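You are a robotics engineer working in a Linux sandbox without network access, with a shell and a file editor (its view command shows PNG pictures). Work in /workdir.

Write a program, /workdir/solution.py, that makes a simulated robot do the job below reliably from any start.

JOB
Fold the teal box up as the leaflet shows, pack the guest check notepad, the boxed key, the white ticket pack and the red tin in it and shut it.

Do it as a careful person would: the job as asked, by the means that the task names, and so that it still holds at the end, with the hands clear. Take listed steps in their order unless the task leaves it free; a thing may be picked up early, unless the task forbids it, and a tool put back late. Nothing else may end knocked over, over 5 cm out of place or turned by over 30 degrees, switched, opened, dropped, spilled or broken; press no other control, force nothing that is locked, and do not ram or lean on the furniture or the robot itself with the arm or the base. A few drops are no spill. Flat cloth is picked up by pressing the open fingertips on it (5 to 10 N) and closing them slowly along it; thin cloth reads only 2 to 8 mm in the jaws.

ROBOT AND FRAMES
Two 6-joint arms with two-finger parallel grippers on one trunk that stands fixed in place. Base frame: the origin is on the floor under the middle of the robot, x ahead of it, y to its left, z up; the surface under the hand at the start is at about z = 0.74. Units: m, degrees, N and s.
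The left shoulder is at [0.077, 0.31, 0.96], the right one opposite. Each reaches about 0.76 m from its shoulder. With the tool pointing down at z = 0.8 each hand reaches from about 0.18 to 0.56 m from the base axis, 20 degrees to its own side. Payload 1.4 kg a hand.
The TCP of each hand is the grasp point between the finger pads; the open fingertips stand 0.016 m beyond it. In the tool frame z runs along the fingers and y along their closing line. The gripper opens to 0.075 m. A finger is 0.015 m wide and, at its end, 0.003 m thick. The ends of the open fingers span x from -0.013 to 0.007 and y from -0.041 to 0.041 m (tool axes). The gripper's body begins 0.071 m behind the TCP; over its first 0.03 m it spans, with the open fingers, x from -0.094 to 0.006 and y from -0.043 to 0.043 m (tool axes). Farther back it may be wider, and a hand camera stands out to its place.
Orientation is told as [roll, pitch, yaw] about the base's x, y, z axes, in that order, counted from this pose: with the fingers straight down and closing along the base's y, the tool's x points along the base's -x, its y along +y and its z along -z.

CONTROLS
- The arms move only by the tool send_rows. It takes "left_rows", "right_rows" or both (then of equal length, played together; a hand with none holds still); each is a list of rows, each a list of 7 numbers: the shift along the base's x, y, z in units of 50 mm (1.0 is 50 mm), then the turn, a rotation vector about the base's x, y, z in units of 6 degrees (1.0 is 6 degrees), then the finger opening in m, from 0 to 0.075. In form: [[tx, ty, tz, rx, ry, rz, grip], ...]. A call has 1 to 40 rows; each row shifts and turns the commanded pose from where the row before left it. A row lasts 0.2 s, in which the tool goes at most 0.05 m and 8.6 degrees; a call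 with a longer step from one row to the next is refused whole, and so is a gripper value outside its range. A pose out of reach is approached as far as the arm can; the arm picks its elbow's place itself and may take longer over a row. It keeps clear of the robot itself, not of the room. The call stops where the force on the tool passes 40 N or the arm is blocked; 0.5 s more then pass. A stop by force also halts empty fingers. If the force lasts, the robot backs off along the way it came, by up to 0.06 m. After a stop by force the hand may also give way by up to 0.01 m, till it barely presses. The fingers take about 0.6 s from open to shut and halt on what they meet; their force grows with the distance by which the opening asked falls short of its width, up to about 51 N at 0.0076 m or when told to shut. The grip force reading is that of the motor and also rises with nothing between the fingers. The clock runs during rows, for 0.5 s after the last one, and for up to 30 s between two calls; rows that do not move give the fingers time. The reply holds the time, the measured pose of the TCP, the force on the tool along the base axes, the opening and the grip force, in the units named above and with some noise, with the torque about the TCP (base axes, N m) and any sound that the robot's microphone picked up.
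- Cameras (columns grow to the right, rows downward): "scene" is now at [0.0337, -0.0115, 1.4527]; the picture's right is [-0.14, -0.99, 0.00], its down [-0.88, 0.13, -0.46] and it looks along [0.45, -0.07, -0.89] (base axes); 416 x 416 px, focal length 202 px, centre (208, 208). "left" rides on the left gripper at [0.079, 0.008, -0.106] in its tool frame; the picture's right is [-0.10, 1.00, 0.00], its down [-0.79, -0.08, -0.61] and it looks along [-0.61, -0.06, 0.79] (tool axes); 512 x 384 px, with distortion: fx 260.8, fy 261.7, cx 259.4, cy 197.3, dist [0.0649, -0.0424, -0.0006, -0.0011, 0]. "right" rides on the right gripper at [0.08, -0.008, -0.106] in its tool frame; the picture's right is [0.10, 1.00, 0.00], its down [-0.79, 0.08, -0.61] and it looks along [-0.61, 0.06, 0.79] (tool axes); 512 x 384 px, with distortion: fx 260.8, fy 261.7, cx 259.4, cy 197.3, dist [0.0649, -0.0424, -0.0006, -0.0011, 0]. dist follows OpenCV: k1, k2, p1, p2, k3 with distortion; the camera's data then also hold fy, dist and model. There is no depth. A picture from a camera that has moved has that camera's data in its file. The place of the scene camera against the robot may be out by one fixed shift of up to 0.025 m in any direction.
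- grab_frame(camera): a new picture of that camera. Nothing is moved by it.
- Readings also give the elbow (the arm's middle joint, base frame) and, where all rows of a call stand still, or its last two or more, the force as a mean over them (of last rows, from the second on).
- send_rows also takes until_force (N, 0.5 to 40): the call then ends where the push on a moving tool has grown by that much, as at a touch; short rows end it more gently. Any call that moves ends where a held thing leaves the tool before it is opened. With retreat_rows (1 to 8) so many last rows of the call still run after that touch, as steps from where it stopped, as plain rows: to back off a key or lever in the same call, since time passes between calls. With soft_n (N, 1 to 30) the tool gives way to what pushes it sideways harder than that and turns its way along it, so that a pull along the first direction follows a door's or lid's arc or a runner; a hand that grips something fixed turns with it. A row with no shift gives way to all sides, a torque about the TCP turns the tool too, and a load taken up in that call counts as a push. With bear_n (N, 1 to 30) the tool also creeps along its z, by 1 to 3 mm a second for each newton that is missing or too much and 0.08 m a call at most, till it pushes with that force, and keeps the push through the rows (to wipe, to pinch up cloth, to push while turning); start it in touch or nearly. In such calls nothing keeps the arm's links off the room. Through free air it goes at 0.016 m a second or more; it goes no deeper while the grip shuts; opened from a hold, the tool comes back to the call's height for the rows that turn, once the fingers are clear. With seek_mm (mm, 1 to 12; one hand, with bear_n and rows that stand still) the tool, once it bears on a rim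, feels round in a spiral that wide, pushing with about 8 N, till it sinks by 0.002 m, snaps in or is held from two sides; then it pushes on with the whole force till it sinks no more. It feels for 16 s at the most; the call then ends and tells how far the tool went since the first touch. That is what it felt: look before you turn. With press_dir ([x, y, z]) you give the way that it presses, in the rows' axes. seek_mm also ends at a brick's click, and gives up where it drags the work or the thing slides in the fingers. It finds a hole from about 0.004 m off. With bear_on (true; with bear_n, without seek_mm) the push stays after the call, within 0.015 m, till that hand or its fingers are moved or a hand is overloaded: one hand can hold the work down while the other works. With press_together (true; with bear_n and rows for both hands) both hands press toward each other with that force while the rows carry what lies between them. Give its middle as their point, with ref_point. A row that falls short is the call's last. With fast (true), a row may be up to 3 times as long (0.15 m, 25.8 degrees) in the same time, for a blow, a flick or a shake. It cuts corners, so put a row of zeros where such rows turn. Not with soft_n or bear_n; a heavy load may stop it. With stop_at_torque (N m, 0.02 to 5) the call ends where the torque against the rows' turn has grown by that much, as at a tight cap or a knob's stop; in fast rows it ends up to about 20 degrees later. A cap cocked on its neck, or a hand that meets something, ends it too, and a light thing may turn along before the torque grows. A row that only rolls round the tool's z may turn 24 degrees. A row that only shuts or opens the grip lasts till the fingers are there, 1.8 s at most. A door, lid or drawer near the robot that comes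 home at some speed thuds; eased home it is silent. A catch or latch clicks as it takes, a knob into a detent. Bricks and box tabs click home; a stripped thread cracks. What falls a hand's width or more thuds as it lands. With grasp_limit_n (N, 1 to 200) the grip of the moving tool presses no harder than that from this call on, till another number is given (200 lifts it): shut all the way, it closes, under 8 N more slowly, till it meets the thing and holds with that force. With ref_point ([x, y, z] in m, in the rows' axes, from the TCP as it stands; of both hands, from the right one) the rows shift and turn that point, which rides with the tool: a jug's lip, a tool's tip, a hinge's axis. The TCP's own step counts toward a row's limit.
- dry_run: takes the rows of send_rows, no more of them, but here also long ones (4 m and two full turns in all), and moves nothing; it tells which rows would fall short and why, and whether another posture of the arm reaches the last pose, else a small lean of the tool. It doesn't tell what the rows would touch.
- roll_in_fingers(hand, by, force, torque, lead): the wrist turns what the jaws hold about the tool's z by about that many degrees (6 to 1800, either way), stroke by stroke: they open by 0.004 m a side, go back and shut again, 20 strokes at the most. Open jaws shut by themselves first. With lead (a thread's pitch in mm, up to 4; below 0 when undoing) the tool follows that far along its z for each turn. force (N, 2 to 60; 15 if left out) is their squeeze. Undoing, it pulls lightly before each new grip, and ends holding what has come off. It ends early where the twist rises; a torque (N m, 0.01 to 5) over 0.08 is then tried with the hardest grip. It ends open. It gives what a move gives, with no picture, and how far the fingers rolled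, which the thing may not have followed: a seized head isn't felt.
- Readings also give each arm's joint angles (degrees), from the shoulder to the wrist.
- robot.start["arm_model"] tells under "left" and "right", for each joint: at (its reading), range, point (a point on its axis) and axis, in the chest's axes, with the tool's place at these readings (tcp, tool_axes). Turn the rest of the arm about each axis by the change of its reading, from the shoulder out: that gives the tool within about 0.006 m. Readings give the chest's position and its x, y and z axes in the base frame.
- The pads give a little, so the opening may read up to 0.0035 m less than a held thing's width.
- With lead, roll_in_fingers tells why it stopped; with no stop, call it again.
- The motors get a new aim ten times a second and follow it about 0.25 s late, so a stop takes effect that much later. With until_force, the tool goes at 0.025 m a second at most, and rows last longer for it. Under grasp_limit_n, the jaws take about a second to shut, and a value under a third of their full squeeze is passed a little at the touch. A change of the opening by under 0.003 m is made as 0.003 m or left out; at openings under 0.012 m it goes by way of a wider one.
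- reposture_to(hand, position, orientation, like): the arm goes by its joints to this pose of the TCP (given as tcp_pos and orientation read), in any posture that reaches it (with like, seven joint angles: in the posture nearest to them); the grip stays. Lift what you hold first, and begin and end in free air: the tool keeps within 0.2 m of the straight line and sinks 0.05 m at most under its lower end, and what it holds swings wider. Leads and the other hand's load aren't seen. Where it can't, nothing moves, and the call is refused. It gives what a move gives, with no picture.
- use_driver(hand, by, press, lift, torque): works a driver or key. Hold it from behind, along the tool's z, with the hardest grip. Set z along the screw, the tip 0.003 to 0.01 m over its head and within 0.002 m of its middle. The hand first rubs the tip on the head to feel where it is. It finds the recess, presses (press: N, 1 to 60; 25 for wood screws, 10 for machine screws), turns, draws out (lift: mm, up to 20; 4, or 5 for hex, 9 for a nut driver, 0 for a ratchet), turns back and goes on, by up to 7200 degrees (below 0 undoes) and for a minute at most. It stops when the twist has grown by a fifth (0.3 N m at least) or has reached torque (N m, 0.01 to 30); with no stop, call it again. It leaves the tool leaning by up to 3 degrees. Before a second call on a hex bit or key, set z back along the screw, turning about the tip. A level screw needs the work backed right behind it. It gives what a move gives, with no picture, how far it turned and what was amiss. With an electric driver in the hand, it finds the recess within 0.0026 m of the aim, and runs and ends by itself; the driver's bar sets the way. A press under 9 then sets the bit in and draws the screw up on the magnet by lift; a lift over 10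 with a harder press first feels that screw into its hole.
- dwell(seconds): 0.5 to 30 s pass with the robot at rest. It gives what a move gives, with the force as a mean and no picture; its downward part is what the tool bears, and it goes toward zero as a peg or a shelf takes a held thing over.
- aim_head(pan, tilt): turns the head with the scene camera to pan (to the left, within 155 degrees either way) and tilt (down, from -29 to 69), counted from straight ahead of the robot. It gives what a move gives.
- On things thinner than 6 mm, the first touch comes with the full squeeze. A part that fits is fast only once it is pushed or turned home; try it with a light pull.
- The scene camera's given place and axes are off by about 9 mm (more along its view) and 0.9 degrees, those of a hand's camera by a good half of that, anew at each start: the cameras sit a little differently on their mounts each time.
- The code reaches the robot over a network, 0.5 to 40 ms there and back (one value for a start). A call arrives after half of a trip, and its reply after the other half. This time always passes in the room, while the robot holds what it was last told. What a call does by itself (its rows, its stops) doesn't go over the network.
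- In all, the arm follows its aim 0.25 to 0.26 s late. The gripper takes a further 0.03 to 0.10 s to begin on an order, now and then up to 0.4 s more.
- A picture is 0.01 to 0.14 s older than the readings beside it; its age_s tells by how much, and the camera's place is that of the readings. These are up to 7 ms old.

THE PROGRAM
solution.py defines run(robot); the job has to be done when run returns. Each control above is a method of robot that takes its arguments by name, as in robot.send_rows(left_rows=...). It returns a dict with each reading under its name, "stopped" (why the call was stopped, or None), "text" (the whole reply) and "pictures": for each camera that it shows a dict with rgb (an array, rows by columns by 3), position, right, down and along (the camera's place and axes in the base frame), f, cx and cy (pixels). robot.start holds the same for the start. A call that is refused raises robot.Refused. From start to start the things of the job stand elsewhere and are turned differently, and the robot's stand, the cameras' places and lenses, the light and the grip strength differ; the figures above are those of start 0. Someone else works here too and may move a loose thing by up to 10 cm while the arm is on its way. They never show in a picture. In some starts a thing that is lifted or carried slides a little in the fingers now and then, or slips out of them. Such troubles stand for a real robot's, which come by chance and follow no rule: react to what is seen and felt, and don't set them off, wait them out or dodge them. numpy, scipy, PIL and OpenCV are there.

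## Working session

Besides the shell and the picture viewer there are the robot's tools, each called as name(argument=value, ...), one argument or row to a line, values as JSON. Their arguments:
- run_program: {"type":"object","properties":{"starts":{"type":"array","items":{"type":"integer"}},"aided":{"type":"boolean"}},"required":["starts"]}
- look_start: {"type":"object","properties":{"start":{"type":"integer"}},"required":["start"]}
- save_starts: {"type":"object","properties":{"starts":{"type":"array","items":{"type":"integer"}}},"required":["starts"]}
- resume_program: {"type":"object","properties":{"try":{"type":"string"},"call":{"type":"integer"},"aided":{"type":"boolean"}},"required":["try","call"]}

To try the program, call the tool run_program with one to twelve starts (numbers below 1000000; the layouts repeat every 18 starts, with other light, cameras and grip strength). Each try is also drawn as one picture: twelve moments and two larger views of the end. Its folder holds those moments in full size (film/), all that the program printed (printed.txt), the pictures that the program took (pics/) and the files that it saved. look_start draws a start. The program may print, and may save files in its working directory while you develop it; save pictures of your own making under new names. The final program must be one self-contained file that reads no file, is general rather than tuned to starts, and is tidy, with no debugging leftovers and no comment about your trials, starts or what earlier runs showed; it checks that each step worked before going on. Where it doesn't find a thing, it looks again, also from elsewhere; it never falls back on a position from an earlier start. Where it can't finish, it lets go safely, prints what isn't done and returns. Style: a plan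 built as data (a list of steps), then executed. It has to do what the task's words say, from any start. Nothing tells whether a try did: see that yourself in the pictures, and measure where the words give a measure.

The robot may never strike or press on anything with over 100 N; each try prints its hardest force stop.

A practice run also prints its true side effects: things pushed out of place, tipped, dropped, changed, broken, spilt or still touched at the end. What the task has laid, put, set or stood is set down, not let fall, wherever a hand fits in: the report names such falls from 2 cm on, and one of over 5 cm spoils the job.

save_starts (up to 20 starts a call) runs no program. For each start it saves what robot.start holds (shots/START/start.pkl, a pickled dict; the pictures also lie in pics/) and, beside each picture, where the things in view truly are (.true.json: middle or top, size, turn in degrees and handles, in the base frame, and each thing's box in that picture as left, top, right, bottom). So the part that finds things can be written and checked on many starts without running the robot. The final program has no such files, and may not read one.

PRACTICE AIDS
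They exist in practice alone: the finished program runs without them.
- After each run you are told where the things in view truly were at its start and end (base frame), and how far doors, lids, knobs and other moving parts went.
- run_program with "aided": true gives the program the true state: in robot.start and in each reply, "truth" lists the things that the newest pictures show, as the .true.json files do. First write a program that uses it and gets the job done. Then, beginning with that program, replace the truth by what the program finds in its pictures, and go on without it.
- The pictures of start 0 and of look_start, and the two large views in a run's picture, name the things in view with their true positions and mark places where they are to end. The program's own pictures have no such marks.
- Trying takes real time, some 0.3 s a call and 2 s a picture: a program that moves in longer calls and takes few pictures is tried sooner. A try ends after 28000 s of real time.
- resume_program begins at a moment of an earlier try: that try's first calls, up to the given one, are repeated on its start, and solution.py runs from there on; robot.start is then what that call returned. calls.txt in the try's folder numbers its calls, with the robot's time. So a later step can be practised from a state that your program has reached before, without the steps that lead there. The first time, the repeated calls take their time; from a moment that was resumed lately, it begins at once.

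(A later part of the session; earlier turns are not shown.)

```bash
cd /workdir; cat src/shut.py src/plan.py src/dev.py
```

```text
LID = LID_END - LID_Y
SHUT = {'back': 89, 'lid': 91, 'flap': 88}
PUSHED = {'back': 88, 'lid': 62}

# How the lid may stand once it has been pushed at and let go.
AJAR = {'back': 84, 'lid': 60}, {'back': 70, 'lid': 50}, {'back': 53, 'lid': 50}, {'back': 50, 'lid': 30}, {'back': 42, 'lid': 5}


def on_lid(lid, radius, down=0.0, flap=90, back=90):
    """(outward, up) from the front wall's crease: a spot on the lid's outside, or so far down the flap's."""
    way = 180 - back - lid
    place = np.array([-2 * HY, 0]) + polar(LID_Y - HY, 180 - back) + polar(radius, way)
    return place + (polar(down, way - flap) + polar(CARD / 2, way - flap + 90) if down else polar(CARD / 2, way + 90))


def push_path(s, box, scoop):
    """One finger goes behind the lid's end and pushes it up and over, till the flap nears the front wall."""
    def behind(back, lid, off=0.0):
        lean = np.interp(back + lid, (25, 95, 150), (scoop, 10, 5))
        slope = min(180 - back - lid, 90 + lean)
        return s.pose(lean, on_lid(lid, LID, back=back) - polar(.02, slope) + polar(off, slope + 90), -OPEN / 2)

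    start = box.angles['back'], box.angles['lid']
    upright = 88, max(start[1], 8)
    states = np.vstack([np.linspace(start, upright, 5), np.linspace(upright, (90, 63), 4)[1:]])
    return [behind(*start, .018) @ frame(None, -back * EZ) for back in (.075, 0)] + [behind(*state) for state in states]


def tuck_path(s, box):
    """One fingertip stays on the lid while the other bends the flap in, leads it behind the front wall and lets go."""
    way = [(63, .119, 45, .034), (63, .116, 62, .036), (63, .112, 85, .036), (63, .108, 110, .032),
           (64, .106, 124, .030), (72, .106, 124, .028), (80, .106, 118, .022)]
    if box.angles['flap'] < 45:
        way.insert(0, (63, .122, 10, .036))
    tips = [(on_lid(63, .122), on_lid(63, .122) + polar(OPEN, 5))]
    tips += [(on_lid(lid, r), on_lid(lid, LID, down, flap)) for lid, r, flap, down in way]
    tips += [(on_lid(80, .106), outer) for outer in ((.003, .068), (.02, .086))]
    spans = [s.spanning(*pair) for a, b in zip(tips, tips[1:]) for pair in np.linspace(a, b, 5)[1:]]
    return [s.pose(lean, place) for lean, place, _ in spans], [gap for _, _, gap in spans]


def shut_ways(box):
    for slant, flip in itertools.product((0, 15, -15, 25, -25, 32), (1, -1)):
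        s = Stance(box, 'front', 0, slant, flip)
        tuck = tuck_path(s, box)[0][::2]
        for scoop in (30, 20):
            yield Way((s, scoop), 'right', push_path(s, box, scoop) + tuck, abs(slant) / 5 + (30 - scoop) / 5)


def brace_ways(box):
    """The left hand's fingertips behind the back wall, so that the box cannot give way."""
    for lean, flip in itertools.product((45, 50, 53, 38), (1, -1)):
        point = apply(box.T, [0, HY + .001 + .006 * np.cos(np.radians(lean)), .04])
        T = tip_pose(box.T[:3, :3] @ rot(EX, -lean) @ axes(-EZ, flip * EY), point)
        poses = [shifted(T, box.T[:3, :3] @ [0, .035, .015]), T]
        yield Way(poses, 'left', poses, abs(lean - 50) / 10 + (flip < 0))


def lay_ready(job):
    """Lays the box where it can be both packed and shut."""
    arrange(job, pack_ways(job.box, KEY), shut_ways(job.box), brace_ways(job.box))


def push_lid(job):
    """Ends with a fingertip on the lid, which stands two thirds shut. Gives the hand's stance."""
    rig = job.rig
    s, scoop = job.choose(shut_ways(job.box), 'the lid')
    rig.travel({'right': push_path(s, job.box, scoop)[0]}, grip={'right': OPEN}, height=TABLE + .25, rest=2)
    job.observe('right')
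    if job.box.angles['lid'] < 10:
        job.gauge('back', np.arange(14, 56, 2))
    s.anchor(job.box)
    path, before = push_path(s, job.box, scoop), {name: job.box.angles[name] for name in PUSHED}
    job.expect(PUSHED, before, *AJAR[2:])
    job.right(path, step=.015, rest=2)
    trace(job, s, 'pushed', True)
    job.observe('right')
    job.expect({}, before, *AJAR, {**AJAR[0], 'flap': 25}, SHUT)
    if job.box.angles['back'] < 75:
        raise Failed('the lid did not come up with the finger')
    s.anchor(job.box)
    return s


def shut(job):
    """Pushes the lid over, tucks its flap in behind the front wall and lowers it."""
    rig = job.rig
    rig.park(*HANDS)
    job.observe()
    if job.box.angles['lid'] > 82:
        return
    lay_ready(job)
    s = push_lid(job)
    away, behind = job.choose(brace_ways(job.box), 'the back wall')
    rig.travel({'left': away}, grip={'left': .06}, height=TABLE + .08)
    rig.move({'left': [behind]}, step=.015, rest=1)
    tuck, gaps = tuck_path(s, job.box)
    for k in range(0, len(tuck), 4):
        job.right(tuck[k:k + 4], gaps[k:k + 4], rest=2, grasp_limit_n=200)
        trace(job, s, 'tuck', True)
    lowering = [s.pose(12, on_lid(lid, .106), -gaps[-1] / 2) for lid in (84, 91)]
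    job.right(lowering, step=.005, rest=2)
    rig.call('dwell', seconds=15)
    trace(job, s, 'lowered', True)
    job.right([shifted(lowering[-1], up * EZ) for up in (.01, .09)], step=.01, rest=2)
    rig.move({'left': [away]})
    rig.park('left')
    rig.call('dwell', seconds=10)
    job.observe('right')
    rig.park('right')
    if job.box.angles['lid'] < 82:
        raise Failed('the lid did not stay shut')


def survey(job):
    """Calibrates on the flat box and maps the table."""
    job.box, views = calibrate(job.rig)
    job.mats = {camera: mat_colour(views[camera], job.box) for camera in views}
    job.rig.table = Table(views['scene'][-1], job.mats['scene'], job.box, {})


def find_things(job):
    """Finds the things, and maps the table again without them."""
    rig = job.rig
    for name in SLOTS:
        locate(job, name)
    rig.park(*HANDS)
    rig.aim_head(*HEAD_POSES[0])
    rig.table = Table(rig.look('scene'), job.mats['scene'], job.box, job.things)


def let_go(job):
    """Opens the hands where they are, draws them back from the work and parks them."""
    rig = job.rig
    for hand in ('right', 'left'):
        if rig.pose(hand)[2, 3] < TABLE + .17:
            rig.move({hand: [rig.pose(hand)]}, grip={hand: min(rig.gap(hand) + .02, OPEN)}, rest=2)
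            back = rig.pose(hand) @ frame(None, -.03 * EZ)
            rig.move({hand: [back, shifted(back, .04 * EZ)]}, step=.02)
        try:
            rig.park(hand)
        except Failed:
            rig.call('reposture_to', hand=hand, position=rig.park_pose(hand)[:3, 3].tolist(), orientation=[0, 0, 30 * SIDE[hand]])
            rig.aim[hand] = rig.read_pose(hand)


PLAN = [('find the box', survey, ()),
        ('find the things', find_things, ()),
        ('fold up one side', fold_side, (1,)),
        ('turn the box so that its lid is on the left', turn_lid_left, ()),
        ('fold up the other side', fold_side, (2,)),
        ('loosen the inner wall', loosen_inner_wall, ()),
        ('turn in the ears', fold_ears, ()),
        ('fold up the front wall and roll the inner wall over the ears', fold_front, ()),
        ('fold up the first wing', fold_panel, ('wing-',)),
        ('fold up the second wing', fold_panel, ('wing+',)),
        ('fold up the flap', fold_panel, ('flap',)),
        ('fold up the back wall', fold_back, ()),
        *((f'pack the {name}', pack, (name,)) for name in SLOTS),
        ('shut the lid', shut, ())]
ATTEMPTS = 4


def carry_out(job, step, arguments):
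    """Does a step. After a failure the hands let go, the box is looked at anew and the step is tried again."""
    for attempt in range(ATTEMPTS):
        try:
            if attempt:
                let_go(job)
            if attempt and job.mats:
                job.observe()
            return step(job, *arguments)
        except Failed as failure:
            note('failed', job, failure)
            if attempt == ATTEMPTS - 1:
                raise


def run(robot):
    job = Job(robot)
    for k, (_, step, arguments) in enumerate(PLAN):
        try:
            carry_out(job, step, arguments)
        except Failed as failure:
            print(f'Stopped: {failure}. Not done: ' + '; '.join(what for what, _, _ in PLAN[k:]) + '.')
            with contextlib.suppress(Failed):
                let_go(job)
            return
    print('The box is folded, packed and shut.')


import pickle, time, traceback, sys, copy, base64
LOG, TRUE, STATE = [], {}, dict(step=0, shift=np.eye(4), grip={})
OUT = open('dev.txt', 'w')
np.set_printoptions(precision=3, suppress=True, linewidth=200)
TN = {'front': 'front wall', 'top': 'wall top', 'inner': 'inner wall', 'back': 'back wall', 'lid': 'lid', 'flap': 'lid flap'}
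for _n, _w in (('-', 'left'), ('+', 'right')):
    TN.update({'side' + _n: _w + ' side', 'wing' + _n: _w + ' lid wing', 'front ear' + _n: _w + ' front ear', 'back ear' + _n: _w + ' back ear'})
_call = Rig.call
LOOKING = True
JOB = None


def say(*a):
    print(f'#{len(LOG)}', *a, file=OUT, flush=True)


def snapshot():
    job = JOB
    if LOG and job:
        rig = job.rig
        LOG[-1]['after'] = dict(bases=dict(rig.bases), offsets=dict(rig.offsets), mounts=dict(rig.mounts), aim=copy.deepcopy(rig.aim), grip={**rig.grip, **STATE['grip']}, true=dict(TRUE),
                                box=job.box and (job.box.T, dict(job.box.angles)), doubts=job.doubts, mats=job.mats, things=dict(job.things),
                                table=rig.table and dict(vars(rig.table)), head=rig.head, step=STATE['step'], shift=STATE['shift'])


def restore(job, a):
    rig = job.rig
    rig.offsets, rig.mounts, rig.aim, rig.grip, rig.head = a['offsets'], a['mounts'], dict(a['aim']), dict(a['grip']), a['head']
    rig.bases = a.get('bases', rig.bases)
    job.box, job.doubts, job.mats, job.things = a['box'] and Box(*a['box']), a['doubts'], a['mats'], dict(a['things'])
    if a['table']:
        rig.table = Table.__new__(Table)
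        vars(rig.table).update(a['table'])
        rig.table.cells = grid(frame(None, Table.CORNER), *(np.arange(n) * Table.CELL for n in Table.SHAPE))
    TRUE.update(a['true'])
    STATE.update(step=a['step'], shift=a['shift'])


def _logged(self, control, **kw):
    snapshot()
    try:
        r = _call(self, control, **kw)
    except Failed as e:
        say('  !! refused', str(e)[:250])
        raise
    for h in HANDS:
        if h + '_rows' in kw and control == 'send_rows':
            STATE['grip'][h] = kw[h + '_rows'][-1][6]
    rec = {k: v for k, v in r.items() if k not in ('pictures', 'truth', 'arm_model')}
    if control == 'grab_frame':
        for t in r.get('truth') or []:
            TRUE[t['name']] = t
        rec.update(pictures={kw['camera']: r['pictures'][kw['camera']]}, true=dict(TRUE))
    f, stack = sys._getframe(1), []
    while f and len(stack) < 8:
        stack.append(f.f_code.co_name)
        f = f.f_back
    rec.update(control=control, args=kw, bases=dict(self.bases), offsets=dict(self.offsets), mounts=dict(self.mounts), stack=stack)
    LOG.append(rec)
    if control == 'send_rows' and (r['stopped'] or 'out of reach' in r['text']):
        say('  ! stop', [s for s in stack if s not in ('send', 'move', 'right')][:3], (r['stopped'] or '')[:110], [l[:150] for l in r['text'].split('\n') if 'reach' in l or 'meet' in l])
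    if r.get('heard'):
        say('  heard', r['heard'])
    return r


Rig.call = _logged


def true_box():
    b = TRUE.get('teal box')
    return b and Box(frame(rot(EZ, b['yaw']), [*b['centre'][:2], TABLE]), {n: TRUE.get('teal box ' + t, {}).get('now', 0.0) for n, t in TN.items()})


def true_thing(name):
    t = TRUE.get(name)
    return t and frame(rot(EZ, t['yaw'] + 90 * (t['size'][1] > t['size'][0])), [*t['centre'][:2], t['centre'][2] - THICK / 2])


def where(T):
    return f'({T[0, 3]:.3f},{T[1, 3]:.3f},{yaw_of(T):.0f})'


def told(job, way):
    how = way.how.how if isinstance(way.how, Way) else way.how[0] if isinstance(way.how, tuple) else way.how
    text = f'{how.name} along {how.along:.3f} slant {how.slant} flip {how.flip}' if isinstance(how, Stance) else how if np.isscalar(how) else ''
    return f'{way.hand} {text} cost {way.cost:.1f} room {min(way.room, 99):.0f}'


def note(kind, job, *a):
    if kind == 'observe':
        cameras, fits, best = a
        box, t, text = fits[best][0], true_box(), ''
        if t:
            e = untwist(inv(STATE['shift'] @ t.T) @ box.T) * [1000, 1000, 1000, 57.3, 57.3, 57.3]
            text = f'err {e[[0, 1, 5]].round().astype(int)} '
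        loose = set().union(*job.doubts)
        text += ' '.join(f'{n}:{job.box.angles[n]:.0f}>{box.angles[n]:.0f}' + (f'/{t.angles[n]:.0f}' if t else '') for n in box.angles
                         if n in loose or abs((t or box).angles[n] - job.box.angles[n]) > 7)
        say('  see', *cameras, where(box.T), 'shares', [round(float(s), 2) for _, s in fits], [round(evidence(job.views, b)) for b, _ in fits] if len(fits) > 1 else '', text)
    elif kind == 'choose':
        say(' choose', a[0], a[1] and f'{told(job, a[1])} merit {job.merit(a[1])[0]:.1f}')
    elif kind == 'slide':
        say(' slide', told(job, a[0]), where(job.box.T), '->', where(a[1]))
    elif kind == 'arrange':
        now, worths, gains, places = a
        if not len(places):
            return say(' arrange: no places')
        say(' arrange', sys._getframe(2).f_code.co_name, where(job.box.T), f'worth {now[0]:.1f} best {worths.max():.1f}', where(places[gains.argmax()]), f'gain {gains.max():.1f}')
    elif kind == 'spot':
        name, view, finds = a
        t = true_thing(name)
        say('  spot', name, view.camera, *(f'{where(T)} {s:.2f}' for T, s in finds), '' if t is None or STATE['shift'] is None else f'true {where(STATE["shift"] @ t)} z {t[2, 3]:.3f}')
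    elif kind == 'carry':
        say(' carry', a[0], told(job, a[2]), f'merit {a[1]:.1f}', where(job.things[a[0]]), '->', where(a[3]))
    elif kind == 'gauge':
        say('  gauge', a[0], a[1], f'score {a[2]:.0f}', true_box() and f'true {true_box().angles[a[0]]:.0f}')
    elif kind == 'nudge':
        say(' nudge', a[0], where(job.box.T))
    elif kind == 'failed':
        say('FAILED', a[0])
        print('failed', len(LOG), a[0])
    else:
        say(' ', kind, *a)


def trace(job, s, tag, look=False):
    rig = job.rig
    g = rig.gap('right')
    tips = np.r_[s.tip(rig, -g / 2), s.tip(rig, g / 2)] * 1000
    F = s.K[:3, :3].T @ rig.force('right')
    text = f"   {s.name} {tag} {tips.round().astype(int)} lean {s.lean(rig):.1f} gap {g * 1000:.1f} {rig.reply['right_grip_force']} F {F.round().astype(int)} {rig.torque('right') @ s.K[:3, 1]:.2f} "
    if look and LOOKING and TRUE:
        rig.call('grab_frame', camera='right')
        t = true_box()
        text += ' '.join(f'{n}:{a:.0f}' for n, a in t.angles.items() if abs(a - job.box.angles[n]) > 4) + ' ' + where(t.T if STATE['shift'] is None else STATE['shift'] @ t.T)
    say(text)


def steps(job, first=None, last=None):
    for k in range(STATE['step'] if first is None else first, len(PLAN) if last is None else last + 1):
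        what, step, arguments = PLAN[k]
        STATE['step'] = k
        say(f'STEP {k} {what}', f"t={job.rig.reply['clock']:.0f}")
        carry_out(job, step, arguments)
    print('done', len(LOG))


def main(job):
    steps(job)


def run(robot):
    global JOB
    job = JOB = Job(robot)
    if RESUME:
        import zlib
        r = pickle.loads(zlib.decompress(base64.b64decode(RESUME)))
        restore(job, r)
        LOG.extend({'control': 'none', 'text': ''} for _ in range(r['n']))
    try:
        main(job)
    except Failed as e:
        print('STOPPED in step', STATE['step'], e)
        say('STOPPED', e)
    except Exception:
        print(traceback.format_exc(limit=-3))
        say(traceback.format_exc())
    finally:
        snapshot()
        say('END', f"t={job.rig.reply['clock']:.0f}", job.rig.reply.get('stops so far'))
        pickle.dump(LOG, open('log.pkl', 'wb'))
```

```bash
cd /workdir; cat src/job.py
```

```text
HERE = np.eye(4)[None]
SPAN = {'side': WALL, 'front': WALL, 'inner': INNER_Y - INNER_END, 'wing': WING_X - LID_X, 'flap': FLAP_END - LID_END}


def crease_frame(box, name, along=0.0):
    """Axes on a crease: x the way its panel points when flat, y along the crease, z off the panel it hangs on."""
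    parent, point, axis, _ = PANELS[name]
    return box.frames[parent] @ frame(np.column_stack([np.cross(EZ, axis), -axis, EZ]), point + along * np.abs(axis))


def polar(radius, degrees):
    return radius * np.array([np.cos(np.radians(degrees)), np.sin(np.radians(degrees))])


class Stance:
    """The right hand over a crease, its jaws closing across it. Places are (outward, up) from the crease;
    side tells how far outward of the jaws' middle the fingertip lies that is meant."""

    def __init__(self, box, name, along, slant, flip):
        self.name, self.along, self.slant, self.flip = name, along, slant, flip
        self.length = SPAN[name.rstrip('+-')]
        self.pin = np.array([-.75 * self.length, CARD / 2])
        self.anchor(box)

    def anchor(self, box):
        self.K = crease_frame(box, self.name, self.along)

    def point(self, place):
        return apply(self.K, [place[0], 0, place[1]])

    def pose(self, lean, place, side=0.0):
        R = self.K[:3, :3] @ rot(EY, -lean) @ rot(EX, self.slant) @ axes(-EZ, self.flip * EY)
        return tip_pose(R, self.point(place), self.flip * side)

    def pressing(self, force, lean, place, side=0.0, spot=None):
        outward, up = (0, -force) if np.isscalar(force) else force
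        spot = (0, self.flip * side, TIP) if spot is None else spot
        return loaded('right', self.pose(lean, place, side), self.K[:3, :3] @ [outward, 0, up], spot)

    def spanning(self, inner, outer):
        """Lean, place and opening that put the two fingertips at these places."""
        apart = np.subtract(outer, inner)
        return np.degrees(np.arctan2(apart[1], apart[0])), inner + apart / 2, min(np.linalg.norm(apart), OPEN)

    def tip(self, rig, side=0.0):
        return apply(inv(self.K) @ rig.pose('right'), [0, self.flip * side, TIP])[::2]

    def lean(self, rig):
        return self.spanning(self.tip(rig), self.tip(rig, .01))[0]


class Way:
    """One way of doing something: the hand, the poses that decide it, how awkward it is, how far the hand keeps off
    the card, the points that it presses on, of which the first has to have the table under it, and how hard it presses."""

    def __init__(self, how, hand, poses, cost=0.0, room=np.inf, rests=(), force=0.0):
        self.how, self.hand, self.cost, self.room, self.force = how, hand, cost, room, force
        self.poses, self.rests = np.array(poses), np.array(rests)


class Job:
    """The robot, and what it knows of the box and the things."""

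    def __init__(self, robot):
        self.rig = Rig(robot)
        self.box, self.doubts, self.views = None, (), []
        self.mats, self.things, self.missed = {}, {}, {}

    def right(self, path=(), gap=None, **options):
        """A move of the right hand alone."""
        return self.rig.move({'right': path} if len(path) else {}, None if gap is None else {'right': gap}, **options)

    def holds_card(self, least=.0005, most=.004):
        return least < self.rig.gap('right') < most

    def expect(self, angles, *doubts):
        """Notes how the creases should stand after what comes next, and how they may stand instead."""
        self.box, self.doubts = self.box.bent(angles), doubts

    def shift_box(self, T):
        """Notes a new place of the box, and so of what is in it."""
        move = T @ inv(self.box.T)
        self.things = {name: move @ place if inside(self.box, place) else place for name, place in self.things.items()}
        self.box = self.box.at(T)

    def observe(self, *cameras):
        """Finds the box again from the head and from these hands, and settles the doubts about its creases."""
        views = self.views = [self.rig.look(camera) for camera in ('scene', *cameras)]
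        loose = set().union(*self.doubts)
        sigma = {n: 8 if n in loose else 3 if abs(angle) > 3 else .5 for n, angle in self.box.angles.items()}

        def fitted(start):
            return fit_box(views, start, (.015, .015, .0015, .4, .4, 5), sigma, (20, 14, 10, 7, 5, 4, 3, 3))[:2]

        states = [self.box.bent(angles) for angles in ({}, *self.doubts)]
        for turn, span in ((12, .05), (45, .15)):
            found = [max(fitted(state), fitted(place_by_outline(views[0], state, range(-turn, turn + 1, 3), span)[0]), key=lambda fit: fit[1])
                     for state in states]
            near = max(found, key=lambda fit: fit[1])[0]
            fits = [max(fit, fitted(state.at(near.T)), key=lambda fit: fit[1]) for state, fit in zip(states, found)]
            best = int(np.argmax([evidence(views, box) + 10 * (k == 0) for k, (box, _) in enumerate(fits)]))
            box, share = fits[best]
            note('observe', self, cameras, fits, best)
            if share > .42:
                seen = {n: box.angles[n] for n in loose} if best else {}
                if cameras:
                    self.doubts = ()
                elif best:
                    self.doubts = (*self.doubts, {n: self.box.angles[n] for n in loose})
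                self.box = self.box.bent(seen)
                return self.shift_box(level(*box.T[:2, 3], yaw_of(box.T)))
        raise Failed('the box does not look as it should')

    def gauge(self, name, angles):
        """Takes for a crease that one of these angles which the last pictures bear out best."""
        carried = [n for n in NAMES if name in carried_by(n)]
        scores = ndimage.gaussian_filter1d([evidence(self.views, self.box.bent({name: angle}), carried) for angle in angles], .7)
        note('gauge', self, name, angles[scores.argmax()], scores.max())
        if scores.max() > 4:
            self.box = self.box.bent({name: angles[scores.argmax()]})

    def merit(self, way, moves=HERE):
        """How good a way is after each of these moves of what it works on. It is far below zero where it cannot be done."""
        poses = moves[:, None] @ way.poses
        room, cost = np.minimum(self.rig.room(way.hand, poses, 2.2 * way.force).min(1), way.room), way.cost
        if len(way.rests):
            rests = apply_all(moves, way.rests)
            inset = 1000 * self.rig.table.inset(rests)
            room, cost = np.minimum(room, inset[:, 0]), cost + 4 * (inset.min(1) < 0) + 8 * (self.off_things(rests).min(1) < .02)
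        stretch = np.maximum(60 - inverse(way.hand, poses)[..., 2].min(1), 0)
        return np.minimum(room, 12) - cost - stretch / 5 - 100 * (room < 0)

    def best(self, ways, what):
        way = max(ways, key=lambda way: self.merit(way)[0], default=None)
        note('choose', self, what, way)
        if way is None or self.merit(way)[0] < -50:
            raise Failed(f'no hand gets at {what}')
        return way

    def choose(self, ways, what):
        return self.best(ways, what).how

    def places(self, yaws):
        """Places for the box on the free part of the table."""
        front = self.rig.table.front
        places = np.array([level(x, y, yaw) for x in np.arange(front + .06, front + .28, .015)
                           for y in np.arange(-.46, -.15, .02) for yaw in yaws])
        return places[self.lying_room(places) > 0]

    def rims_at(self, places):
        return apply_all(places @ inv(self.box.T), rim_points(self.box)[::3])

    def lying_room(self, places):
        """By how many millimetres the box would keep off the obstacles at these places, and far enough on the table."""
        table = self.rig.table
        floor = apply_all(places @ inv(self.box.T), self.box.corners('floor'))
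        return 1000 * np.min([table.clearance(self.rims_at(places)).min(1) - .008, table.inset(floor).min(1) + .04, self.off_beam(places)], 0)

    def off_beam(self, places):
        """How far what stands up of the box would keep from the beam that carries the arms."""
        rims = self.rims_at(places)
        return np.where(rims[..., 2] > TABLE + .025, rims[..., 0] - BEAM[:, 0].max() - .015, 1).min(1)

    def loose_things(self):
        """The things that are not in the box."""
        return {name: T for name, T in self.things.items() if not inside(self.box, T)}

    def off_things(self, points):
        """How far points keep from the loose things."""
        table = self.rig.table
        return table.read(table.distance([footprint(name, T) for name, T in self.loose_things().items()]), points)


def slide_path(start, goal):
    """The box's places on a straight slide. It turns so that its lid never points away from the robot."""
    first, last = ((yaw_of(T) + 80) % 360 - 80 for T in (start, goal))
    count = int(max(abs(last - first) / 8, np.linalg.norm(goal[:3, 3] - start[:3, 3]) / .03)) + 2
    return np.array([level(x, y, yaw) for x, y, yaw in np.linspace([*start[:2, 3], first], [*goal[:2, 3], last], count)])


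def handle_ways(box):
    for name, slant, flip in itertools.product(('side-', 'side+'), (0, 15, -15), (1, -1)):
        if box.angles[name] > 60:
            s = Stance(box, name, 0, slant, flip)
            yield Way(s, 'right', [s.pose(0, (0, .03)), s.pose(0, (0, .11))], abs(slant) / 5)


def slide(job, goal):
    """Takes the box by a side wall and slides it to a place, or as far toward it as one grip allows."""
    rig, path = job.rig, slide_path(job.box.T, goal)
    rig.park('left')
    clear_away(job, path)
    moves = path @ inv(job.box.T)
    merits = {way: np.minimum.accumulate(job.merit(way, moves)) for way in handle_ways(job.box)}
    count = max((np.sum(merit > -50) for merit in merits.values()), default=0)
    if count < 2:
        return nudge(job, (goal - job.box.T)[:3, 3])
    way = max(merits, key=lambda way: merits[way][count - 1])
    note('slide', job, way, path[count - 1])
    rig.travel({'right': way.poses[1]}, grip={'right': .056}, height=TABLE + .19, rest=1)
    job.observe('right')
    way.how.anchor(job.box)
    job.right([way.how.pose(0, (0, .03))], step=.025, rest=1)
    job.right(gap=0, grasp_limit_n=200, rest=2)
    if not job.holds_card():
        raise Failed('the side wall is not between the fingers')
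    job.right(moves[1:count] @ way.poses[0], step=.015, turn=4, rest=2)
    job.shift_box(path[count - 1])
    rig.make_up('right', moves[count - 1] @ way.poses[0])
    job.right(gap=.035, rest=1)
    job.right([moves[count - 1] @ way.poses[1]], rest=2)
    job.observe('right')


def nudge(job, shift):
    """Shifts a box that has no wall to take it by, with the fingertips pressed on its floor."""
    rig, ways = job.rig, []
    for x, y, spin in itertools.product((0, -.04, .04, -.07, .07), (0, -.04, .04), (0, 90, -90)):
        point = apply(job.box.T, [x, y, CARD])
        T = tip_pose(leaning('right', point, 0, 0, spin), point)
        ways.append(Way(T, 'right', [T, shifted(T, shift), shifted(T, .07 * EZ)], 50 * np.hypot(x, y),
                        clear_of(rim_points(job.box, above=.008), [T], .03), [point], 12))
    T = job.choose(ways, 'the box to shift it')
    note('nudge', job, shift)
    rig.travel({'right': shifted(T, .015 * EZ)}, grip={'right': .03})
    job.right([T], step=.006)
    job.right([loaded('right', T, -9 * EZ)], step=.015, rest=1)
    job.right([loaded('right', shifted(T, share * shift), 4 * unit(shift) - 9 * EZ) for share in np.linspace(0, 1, 6)], step=.012, rest=2)
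    job.shift_box(shifted(job.box.T, (rig.pose('right') - T)[:3, 3] * (1, 1, 0)))
    job.right([shifted(rig.pose('right'), z * EZ) for z in (0, .07)], rest=1)
    job.observe('right')


def arrange(job, *needs):
    """Sees to it that the box lies where each need, a list of ways, can be met well, with no thing in the way."""
    origin, needs = inv(job.box.T), [[way for way in need if way.room > 0] for need in needs]
    if not all(needs):
        raise Failed('the card leaves the hand no room')

    def worth(places):
        merit = np.min([np.max([job.merit(way, places @ origin) for way in need], 0) for need in needs], 0)
        crowded = job.off_things(job.rims_at(places)).min(1) < .015
        return np.minimum(merit, 9) + np.clip(job.lying_room(places), -20, 15) / 5 - 5 * crowded - 50 * (job.off_beam(places) < -.01)

    has_handle = any(handle_ways(job.box))
    if worth(job.box.T[None]) < (9 if has_handle else -5):
        places = job.places(range(-30, 46, 5) if has_handle else [yaw_of(job.box.T)])
        worths = worth(places)
        for least in (2.5, 5, 7, 9, 12):
            moves = inv(job.box.T) @ places
            effort = 8 * np.linalg.norm(moves[:, :2, 3], axis=1) + np.arccos(np.clip(moves[:, 0, 0], -1, 1))
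            gains = worths - worth(job.box.T[None]) - effort
            note('arrange', job, worth(job.box.T[None]), worths, gains, places)
            if gains.max(initial=0) < least:
                break
            slide(job, places[gains.argmax()])
    clear_away(job, [job.box.T])


def turn_lid_left(job):
    """A box that lies with its lid to the right is first turned crosswise, with the lid toward the robot."""
    for _ in range(3):
        if abs(yaw_of(job.box.T)) < 105:
            return
        places = job.places([90])
        rooms = [min(job.lying_room(slide_path(job.box.T, place)[2:]).min(), 15) for place in places]
        inset = job.rig.table.inset(places[:, :3, 3])
        slide(job, places[np.argmax(rooms - 100 * abs(inset - .14) - 40 * abs(places[:, 1, 3] + .28))])
    raise Failed('the box would not turn round')
```

```bash
cd /workdir; cat src/fold.py
```

```text
SIDES = ('side-', 'side+')
EARS = ('front ear+', 'back ear+', 'back ear-', 'front ear-')
HEEL = np.array([-.06, 0, -.055])

# For each kind of panel: where along its crease it may be taken, and how far the hand leans over with it.
# The flap is left well short of square, since its spring against the front wall is what keeps the lid shut.
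FOLDS = {'side': ((0, -.02, .02), 32), 'inner': ((0, -.015, .015, -.034, .034), 0),
         'wing': ((.215, .205, .225), 32), 'flap': ((0, .02, -.02, .04), 16)}
SWEEP = [(0, .064), (8, .058), (16, .053), (24, .048), (31, .043), (38, .037)]
SQUEEZE = (.031, .026, .021, .017, .013)
PRESS = 21
EAR_BEND = 153

# How the front wall stands after it was pulled up, after the inner wall was rolled but did not hold, and when it is locked.
RAISED = {'front': 50, 'top': 2, 'inner': 46}
SPRUNG = {'front': 51, 'top': 22, 'inner': 68}, {'front': 53, 'top': 46, 'inner': 64}
LOCKED = {'front': 90, 'top': 88, 'inner': 92, 'front ear-': 90, 'front ear+': 90, 'side-': 89, 'side+': 89}


def set_after(bend):
    """The angle that a crease springs back to after it was held bent that far."""
    return .635 * bend - 6.3


def panel_ways(box, name, pry_lean=30, also=lambda s: []):
    places, lean = FOLDS[name.rstrip('+-')]
    others = rim_points(box, [n for n in NAMES if name not in carried_by(n)], .012)
    for along, slant, flip in itertools.product(places, (0, -15, 15, -30, 30), (1, -1)):
        s = Stance(box, name, along, slant, flip)
        wide = [s.pose(-2, (.025, 0)), s.pose(pry_lean, (-.01, 0), -OPEN / 2), s.pose(0, (.025, .07))]
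        narrow = [s.pose(lean, polar(.035, 90 + lean)), s.pose(0, (0, .11))]
        if lean > 20:
            wide.append(s.pose(0, s.pin, -OPEN / 2))
            narrow.append(s.pose(SWEEP[-1][0], s.pin, -SQUEEZE[-2] / 2))
        room = min(clear_of(others, wide, OPEN), clear_of(others, narrow, .018))
        yield Way(s, 'right', wide + narrow + also(s), abs(slant) / 3 + 30 * abs(along - places[0]), room,
                  [s.point((-.002, 0)), s.point((.063, 0))], PRESS)


def hover(job, s):
    job.rig.travel({'right': s.pose(0, (.025, .07))}, grip={'right': OPEN}, height=TABLE + .14, rest=2)
    job.observe('right')
    s.anchor(job.box)


def take_stance(job, name, ways):
    """Hovers over a panel, with the box laid anew if it lies badly for that."""
    for _ in range(3):
        if max(job.merit(way)[0] for way in ways(job.box)) < -50:
            arrange(job, ways(job.box))
        before = job.box.T
        way = job.best(ways(job.box), f'the {name}')
        hover(job, way.how)
        if job.merit(way, (job.box.T @ inv(before))[None])[0] > -50:
            return way.how
    raise Failed(f'the box does not stay where a hand gets at the {name}')


def plant(job, s, x, gap, lean):
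    """Brings the inner fingertip to just over the card at a place. Gives the place that has to be aimed at for that."""
    aim = x
    for _ in range(3):
        job.right([s.pose(lean, (aim, .012), -gap / 2)], gap)
        job.right([s.pose(lean, (aim, .003), -gap / 2)], step=.006, rest=1)
        miss = s.tip(job.rig, -gap / 2)[0] - x
        if abs(miss) < .003:
            break
        aim -= .8 * miss
    return aim


def check_footing(job, s):
    rig = job.rig
    if abs(s.tip(rig, -rig.gap('right') / 2)[1] - CARD) > .008 or abs(s.lean(rig)) > 5:
        raise Failed(f'the fingertips found no level footing at the {s.name}')


def pry(job, s, most):
    """Bends a flat panel up a little: one fingertip holds the card down, the other lifts the panel by its cut edge.
    Tells how far the hand leant with the edge still on the fingertip."""
    rig, inside = job.rig, .014
    wide = min(OPEN, s.length + inside + .008)
    aim = plant(job, s, -inside, wide, -1.5)
    job.right([s.pressing(force, -1.5, (aim, CARD / 2), -wide / 2, (0, -s.flip * wide / 4, TIP)) for force in (3, 16)], step=.025, rest=1)
    trace(job, s, 'planted')
    check_footing(job, s)
    job.right(gap=0, grasp_limit_n=8, rest=3)
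    gap, held, lag = rig.gap('right'), 0, 0
    place, text = (s.tip(rig, -gap / 2)[0], CARD / 2), ''
    stages = [[0, 2], [4], [8, 12], [16, 20, 24], *np.array_split(np.arange(27, most + 1, 3), most // 20)]
    for leans, limit in zip(stages, (9, 10, 12, 11, 10, 11)):
        job.right([s.pressing(PRESS, lean + lag, place, -gap / 2) for lean in leans], grasp_limit_n=limit, turn=8.4)
        text += f" | {s.lean(rig):.0f} {s.tip(rig, -rig.gap('right') / 2)[0] * 1000:.0f} {rig.gap('right') * 1000:.0f} {rig.reply['right_grip_force']:.0f} {rig.force('right')[2]:.0f}"
        if rig.gap('right') < s.length - .012 or rig.reply['stopped']:
            break
        if rig.gap('right') > s.length - .006 and rig.reply['right_grip_force'] > 3:
            held = s.lean(rig)
        lag = np.clip(lag + .5 * (leans[-1] - s.lean(rig)), 0, 4)
    trace(job, s, 'pry' + text, True)
    lean, place = s.lean(rig), (s.tip(rig, -rig.gap('right') / 2)[0], CARD / 2)
    easing = [s.pressing(force, share * lean, place, -OPEN / 2) for force, share in ((10, .8), (5, .6), (2, .4), (0, .2))]
    job.right(easing + [s.pose(0, (place[0], z), -OPEN / 2) for z in (.01, .06)], OPEN, rest=1)
    return held


def climb(job, s):
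    """Shuts the jaws on a panel that stands up a little, rising with it till it is upright between them."""
    start = job.box.angles[s.name]
    depth = s.length * np.sin(np.radians(min(start + 2, 22))) + .001
    stages = [(gap, np.degrees(np.arctan2(depth, gap))) for gap in (s.length - .008, .036, .028, .021, .015, .009, 0)]
    path, gaps = zip(*[(s.pressing(6 * (start < 30), 0, polar(s.length, angle) - (0, depth), gap / 2), gap)
                       for gap, angle in stages if angle > min(start, 85) - 8])
    if start < 30:
        aim = plant(job, s, -.010, OPEN, -1)
        job.right([s.pressing(5, -1, (aim, CARD / 2), -OPEN / 2)], step=.008, rest=1)
        check_footing(job, s)
    else:
        out, up = polar(s.length, start)
        job.right([s.pose(0, (out / 2, z)) for z in (.07, up - depth)], out + .028, step=.02, rest=1)
    job.right(path[:1], gaps[0], grasp_limit_n=200, rest=2)
    job.right(path[1:] or path, gaps[1:] or gaps, rest=1)
    for limit in (45, 200):
        job.right(gap=0, grasp_limit_n=limit)
    trace(job, s, 'climbed', True)
    return job.holds_card() and s.tip(job.rig)[1] > s.length / 2


def take_panel(job, name, ways, pry_lean=30):
    """Ends with the panel upright between the jaws, and gives the hand's stance."""
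    for _ in range(12):
        s = take_stance(job, name, ways)
        if job.box.angles[name] < 10:
            if pry(job, s, pry_lean) > pry_lean - 9:
                job.expect({name: 13}, {name: 30})
        elif climb(job, s):
            return s
        else:
            job.right([s.pose(0, (.025, .06))], OPEN, rest=2)
            job.expect({name: 5}, {name: 35}, {name: 55})
    raise Failed(f'the fingers did not get hold of the {name}')


def bend(job, s, lean, seconds, result):
    """Leans over with the panel in the jaws, holds it there a while, and lets it spring back to the result."""
    x, radius = s.tip(job.rig)
    s.K = s.K @ frame(None, [x, 0, 0])
    job.expect({s.name: result}, {s.name: result - 25}, {s.name: 15})
    job.right([s.pressing(6, tilt, polar(radius, 90 + tilt)) for tilt in np.linspace(0, lean, 6)[1:]], rest=2)
    job.rig.call('dwell', seconds=seconds)
    if job.holds_card() and s.lean(job.rig) > lean - 8:
        job.expect({})
    trace(job, s, 'held', True)
    job.right([s.pose(tilt, polar(radius, 90 + tilt)) for tilt in np.linspace(lean, 0, 5)[1:]])
    job.right([s.pose(0, polar(radius, angle)) for angle in (86, 80)], .03, rest=1)
    job.right([s.pose(0, (.01, .08))], rest=2)


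def overbend(job, s):
    """One fingertip pins the card down while the other sweeps the panel over, so far that it springs back to square.
    Tells whether the panel was felt to come to its stop."""
    rig, (leans, gaps) = job.rig, zip(*SWEEP)
    job.right([s.pose(0, (-.03, up), -OPEN / 2) for up in (.07, .028)], OPEN, step=.025)
    pin = np.array([plant(job, s, s.pin[0], OPEN, 0), CARD / 2])
    job.right([s.pressing(force, 0, pin, -OPEN / 2) for force in (3, 18)], step=.02, rest=1)
    trace(job, s, 'pinned')
    check_footing(job, s)
    path = [s.pressing(PRESS, lean, pin, -gap / 2) for lean, gap in SWEEP]
    job.right(path, gaps, turn=8.4, rest=1, grasp_limit_n=200)
    for gap in SQUEEZE:
        job.right([s.pressing(PRESS, leans[-1], pin, -SQUEEZE[-2] / 2)], gap, rest=1)
        stopped = rig.reply['right_grip_force'] > 1.8
        if stopped:
            break
    rig.call('dwell', seconds=10)
    trace(job, s, 'swept', True)
    job.right(path[::-1], gaps[::-1], turn=8.4)
    job.right([s.pose(0, pin + (0, up), -gaps[0] / 2) for up in (0, .01, .09)], step=.025, rest=2)
    return stopped


def fold_panel(job, name):
    """Folds up a side, a wing or the flap."""
    def ways(box):
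        return panel_ways(box, name)

    _, lean = FOLDS[name.rstrip('+-')]
    bent = set_after(90 + lean)
    wanted = 90 if lean > 20 else bent
    if job.box.angles[name] > wanted - 12 and not job.doubts:
        return
    arrange(job, ways(job.box))
    job.rig.park('left')
    if job.box.angles[name] < 50:
        bend(job, take_panel(job, name, ways), lean, 8 if wanted == bent else 1, bent)
    for attempt, short in enumerate((10, 10, 12, 16)):
        s = take_stance(job, name, ways)
        if attempt:
            job.gauge(name, np.arange(56, 91, 2))
        if job.box.angles[name] >= wanted - short:
            return
        if job.box.angles[name] < 50:
            break
        job.expect({name: 78})
        if overbend(job, s):
            job.expect({name: 85})
    raise Failed(f'the {name} did not stay up')


def fold_side(job, count):
    """Folds up the side that is easier to get at, unless that many are up. The first is the handle by which the box is slid."""
    order = sorted(SIDES, key=lambda n: -job.box.angles[n] - max(job.merit(way)[0] for way in panel_ways(job.box, n)))
    fold_panel(job, order[count - 1])


def loosen_inner_wall(job):
    """Bends the inner wall up a little while no ears stand in the hand's way."""
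    def ways(box):
        return panel_ways(box, 'inner', 39)

    if job.box.angles['inner'] < 28:
        arrange(job, ways(job.box))
        bend(job, take_panel(job, 'inner', ways, 39), 0, 2, 44)
        job.observe('right')
    if job.box.angles['inner'] < 28:
        raise Failed('the inner wall did not stay up')


def hold_ways(box):
    for x, pitch, spin in itertools.product((-.03, .03), (30, 40, 20), (-90, -60, 60, 90)):
        point = apply(box.T, [x, .26, CARD])
        T = tip_pose(leaning('left', point, pitch, 0, spin), point)
        yield Way(T, 'left', [T], abs(pitch - 30) / 5 + abs(abs(spin) - 90) / 30 + (x > 0), rests=[point], force=18)


def hold_down(job):
    """The left hand pins the lid to the table, unless it does so already."""
    rig = job.rig
    if rig.pose('left')[2, 3] > TABLE + .03 or rig.force('left')[2] < 8:
        T = job.choose(hold_ways(job.box), 'the lid')
        rig.travel({'left': shifted(T, .015 * EZ)}, grip={'left': 0}, height=TABLE + .10)
        rig.move({'left': [T]}, step=.006)
        rig.move({'left': [loaded('left', T, -18 * EZ)]}, step=.02, rest=1)


def ear_pose(box, name, angle, flip, up=0.0):
    K = crease_frame(box, name, np.sign(PANELS[name][3][0, 0]) * (HX + .033 + up))
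    out, top = K[:3, :3] @ rot(EY, -angle) @ EX, K[:3, 1] * np.sign(K[2, 1])
    return tip_pose(axes(-top, flip * out), K[:3, 3] + out * (.035 + .004 * flip))


def ear_ways(box, name):
    return [Way(flip, 'right', [ear_pose(box, name, a, flip, up) for a in (0, 45, 90, EAR_BEND) for up in (0, .07)]) for flip in (1, -1)]


def fold_ear(job, name):
    """An ear has to spring back no farther than square, or it jams on the wall that comes up against it."""
    rig, wanted = job.rig, set_after(EAR_BEND)
    flip = job.choose(ear_ways(job.box, name), f'the {name}')
    start = job.box.angles[name]

    def poses(angles, up=0.0):
        return [ear_pose(job.box, name, angle, flip, up) for angle in angles]

    rig.travel({'right': poses([start], .06)[0]}, grip={'right': .04}, height=TABLE + .10, rest=2)
    job.observe('right')
    job.right(poses([start], .06) + poses([start]), step=.03, rest=1)
    job.right(gap=0, grasp_limit_n=200, rest=2)
    if not job.holds_card():
        raise Failed(f'the {name} is not between the fingers')
    job.expect({name: wanted}, {name: 45}, {name: 10})
    job.right(poses(np.linspace(start, EAR_BEND, 20)[1:]), turn=8.4, rest=1)
    rig.call('dwell', seconds=8)
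    if not job.holds_card():
        raise Failed(f'the {name} slipped out of the fingers')
    job.expect({})
    trace(job, Stance(job.box, 'side' + name[-1], 0, 0, 1), name, True)
    job.right(poses(np.linspace(EAR_BEND, wanted, 9)[1:]), turn=8.4, rest=1)
    job.right(gap=.025, rest=1)
    job.right(poses([wanted], .07))


def fold_ears(job):
    ears = [name for name in EARS if job.box.angles[name] < 60]
    arrange(job, hold_ways(job.box), *(ear_ways(job.box, name) for name in ears))
    hold_down(job)
    for name in ears:
        fold_ear(job, name)


def on_inner(front, inner, radius):
    """The place that far up the inner wall, with both walls' angles counted from the table."""
    return polar(WALL + .0044, front) + polar(radius, inner)


def raise_ways(box):
    def raised(s):
        return [Stance(box, 'front', s.along, s.slant, s.flip).pose(55, on_inner(88, 145, .038))]

    return panel_ways(box, 'inner', 0, raised)


def raise_front(job):
    """Pulls the front wall upright by the inner wall; both spring back half way."""
    s = job.choose(raise_ways(job.box), 'the inner wall')
    hover(job, s)
    if not climb(job, s):
        raise Failed('the fingers did not get hold of the inner wall')
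    radius = s.tip(job.rig)[1]
    s = Stance(job.box, 'front', s.along, s.slant, s.flip)
    job.expect(RAISED, {'front': 20}, {'front': 0})
    way = [(5, 92), (15, 100), (30, 112), (45, 124), (60, 134), (75, 141), (88, 145)]
    job.right([s.pressing(polar(-3, f) + polar(f / 70, f + 90), w - 90, on_inner(f, w, radius)) for f, w in way], rest=2)
    job.rig.call('dwell', seconds=4)
    trace(job, s, 'raised', True)
    job.right([s.pose(w - 90, on_inner(f, w, radius)) for f, w in ((70, 122), (50, 100))])
    job.right(gap=.025, rest=1)
    job.right([s.pose(10, on_inner(50, 100, .075)), s.pose(0, (.03, .15))], rest=2)
    job.observe('right')
    if job.box.angles['front'] < 28:
        raise Failed('the front wall did not come up')


def ridge_stance(box, flip):
    """The jaws astride the front wall, so slanted that the heel of the hand comes down on its ridge."""
    return Stance(box, 'front', .05 * flip, 25 * flip, flip)


def ridge_ways(box):
    return [Way(flip, 'right', [ridge_stance(box, flip).pose(0, (0, z)) for z in (0, .09)], flip > 0) for flip in (1, -1)]


def roll_ways(box):
    for way in ridge_ways(box):
        s = Stance(box, 'front', .01 * way.how, 0, way.how)
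        yield Way(s, 'right', [*way.poses, s.pose(-35, (.07, .09)), s.pose(-45, (-.015, .06)), s.pose(0, (0, .02))], way.cost)


def roll_inner(job, s):
    """Pushes the front wall up against the ears and wipes the inner wall over them, till the double wall is between the jaws."""
    front, inner, gap = job.box.angles['front'], sum(job.box.angles[n] for n in ('front', 'top', 'inner')), .045

    def pushing(share, clear):
        f, w = front + share * (88 - front), inner + share * (148 - inner)
        return s.pose(-35, on_inner(f, w, .030) + polar(clear, w - 90), -gap / 2)

    job.rig.travel({'right': shifted(pushing(0, .018), .02 * EZ)}, grip={'right': gap})
    job.right([pushing(0, .018)], step=.025)
    job.right([pushing(share, .004) for share in np.linspace(0, 1, 5)], step=.012, rest=1)
    trace(job, s, 'up', True)
    for angle, radius, force in ((160, .033, 1), (180, .036, 2), (200, .039, 3), (220, .042, 5), (235, .044, 6), (250, .045, 6), (260, .046, 5), (270, .047, 4)):
        tip = np.array([-.002, WALL + .003]) + polar(radius, angle) + polar(.002, angle - 90)
        lean, place, gap = s.spanning(tip, (.003, min(.046, tip[1])))
        job.right([s.pressing(force, lean, place)], gap if angle < 270 else 0, step=.01, rest=1, grasp_limit_n=200)
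    trace(job, s, 'rolled', True)
    if not job.holds_card(.003, .010) or s.tip(job.rig)[1] > .046:
        raise Failed('the inner wall did not roll over the ears')


def press_ridge(job, s, x, inward, force, lean=0, height=.018):
    place = np.array([x, .058]) - polar(.058 - height, 90 + lean)
    job.right([s.pressing((-inward, -force), lean, place, spot=HEEL)], step=.01, turn=5, rest=2)
    trace(job, s, f'heel {force}', True)


def press_home(job, s, x):
    """Squeezes the double wall lightly and presses it down with the heel of the hand, so that its tabs go into the floor."""
    press_ridge(job, s, x, 0, 0, 0, .022)
    for limit in (12, 8):
        job.right(gap=0, grasp_limit_n=limit, rest=2)
    for inward, down in ((0, 8), (0, 15), (0, 28), (6, 30)):
        press_ridge(job, s, x, inward, down)
    job.right(gap=0, grasp_limit_n=200, rest=2)
    job.right([s.pose(0, (x, .03))], .02, rest=2)


def leave_front(job, s):
    job.right([s.pose(0, (-.002, z)) for z in (.045, .06, .09)], OPEN, step=.02, rest=2)
    job.observe('right')


def lock_inner(job, s):
    """Flattens the ridge with the heel of the hand and presses the wall home, till its tabs have clicked."""
    rig = job.rig
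    x, clicks = s.tip(rig)[0], rig.clicks
    job.right([s.pose(0, (x, .028))], .020, rest=1)
    s = ridge_stance(job.box, s.flip)
    press_ridge(job, s, x + .002, 0, 0, -3, .03)
    for force in (25, 28, 30):
        press_ridge(job, s, x + .002, 0, 12, -3)
        press_ridge(job, s, x + .002, 6, force, -3)
        press_home(job, s, x)
        if rig.clicks >= clicks + 2:
            job.expect(LOCKED, *SPRUNG)
            break
    leave_front(job, s)


def fold_front(job):
    """Front wall up, inner wall rolled over the ears and clicked into the floor."""
    if job.doubts:
        s = ridge_stance(job.box, job.choose(ridge_ways(job.box), 'the front wall'))
        job.rig.travel({'right': s.pose(0, (-.002, .10))}, grip={'right': OPEN}, height=TABLE + .14, rest=2)
        job.observe('right')
    if job.box.angles['front'] > 80:
        return
    flat = job.box.angles['front'] < 28
    arrange(job, hold_ways(job.box), roll_ways(job.box), *[raise_ways(job.box)] * flat)
    hold_down(job)
    if flat:
        raise_front(job)
    s = job.choose(roll_ways(job.box), 'the front wall')
    job.expect({}, *SPRUNG, RAISED, LOCKED)
    roll_inner(job, s)
    lock_inner(job, s)
    if job.box.angles['front'] < 80:
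        raise Failed('the inner wall did not click home')


def tipped(box, angle):
    return box.T @ about(-EX, (0, HY, CARD / 2), angle) @ inv(box.T)


def tip_ways(box):
    lid = rim_points(box, ('lid', 'flap', 'wing-', 'wing+'))
    for slant, flip, most in itertools.product((0, -15, 15), (1, -1), (85, 75)):
        s = Stance(box, 'front', 0, slant, flip)
        T = s.pose(0, (-.002, .032))
        poses = [tipped(box, angle) @ T for angle in np.linspace(0, most, 5)]
        after = [shifted(T, .06 * EZ), ridge_stance(box, flip).pose(0, (0, 0))]
        yield Way((s, most), 'right', poses + after, (85 - most) / 3 + abs(slant) / 5, clear_of(lid, poses, .006),
                  [apply(box.T, (x, HY, 0)) for x in (-.05, .05)])


def fold_back(job):
    """Creases the back wall by tipping the tray over toward the lid, which the table holds back."""
    rig = job.rig
    if job.box.angles['back'] > 18:
        return
    arrange(job, tip_ways(job.box))
    s, most = job.choose(tip_ways(job.box), 'the front wall')
    rig.travel({'right': s.pose(0, (-.002, .09))}, grip={'right': .035}, height=TABLE + .12, rest=1)
    job.observe('right')
    s.anchor(job.box)
    job.right([s.pose(0, (-.002, z)) for z in (.09, .032)], step=.03, rest=1)
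    job.right(gap=0, grasp_limit_n=200, rest=2)
    if not job.holds_card(.003, .009):
        raise Failed('the front wall is not between the fingers')
    T = rig.pose('right')
    path = [tipped(job.box, angle) @ T for angle in np.linspace(0, most, 13)]
    job.expect({'back': .55 * most - 14}, {'back': 0})
    for k in range(1, 13, 3):
        job.right([loaded('right', P, -1.5 * EZ) for P in path[k:k + 3]], step=.02, rest=1)
        trace(job, s, 'tipping', True)
    rig.call('dwell', seconds=10)
    trace(job, s, 'tipped', True)
    job.right(path[-2::-1], step=.02, rest=1)
    trace(job, s, 'back', True)
    x = s.tip(rig)[0]
    job.right(gap=.015, rest=2)
    s = ridge_stance(job.box, s.flip)
    press_ridge(job, s, x, 0, 0, 0, .032)
    press_home(job, s, x)
    leave_front(job, s)
    if job.box.angles['back'] < 18:
        raise Failed('the back wall did not come up')
```

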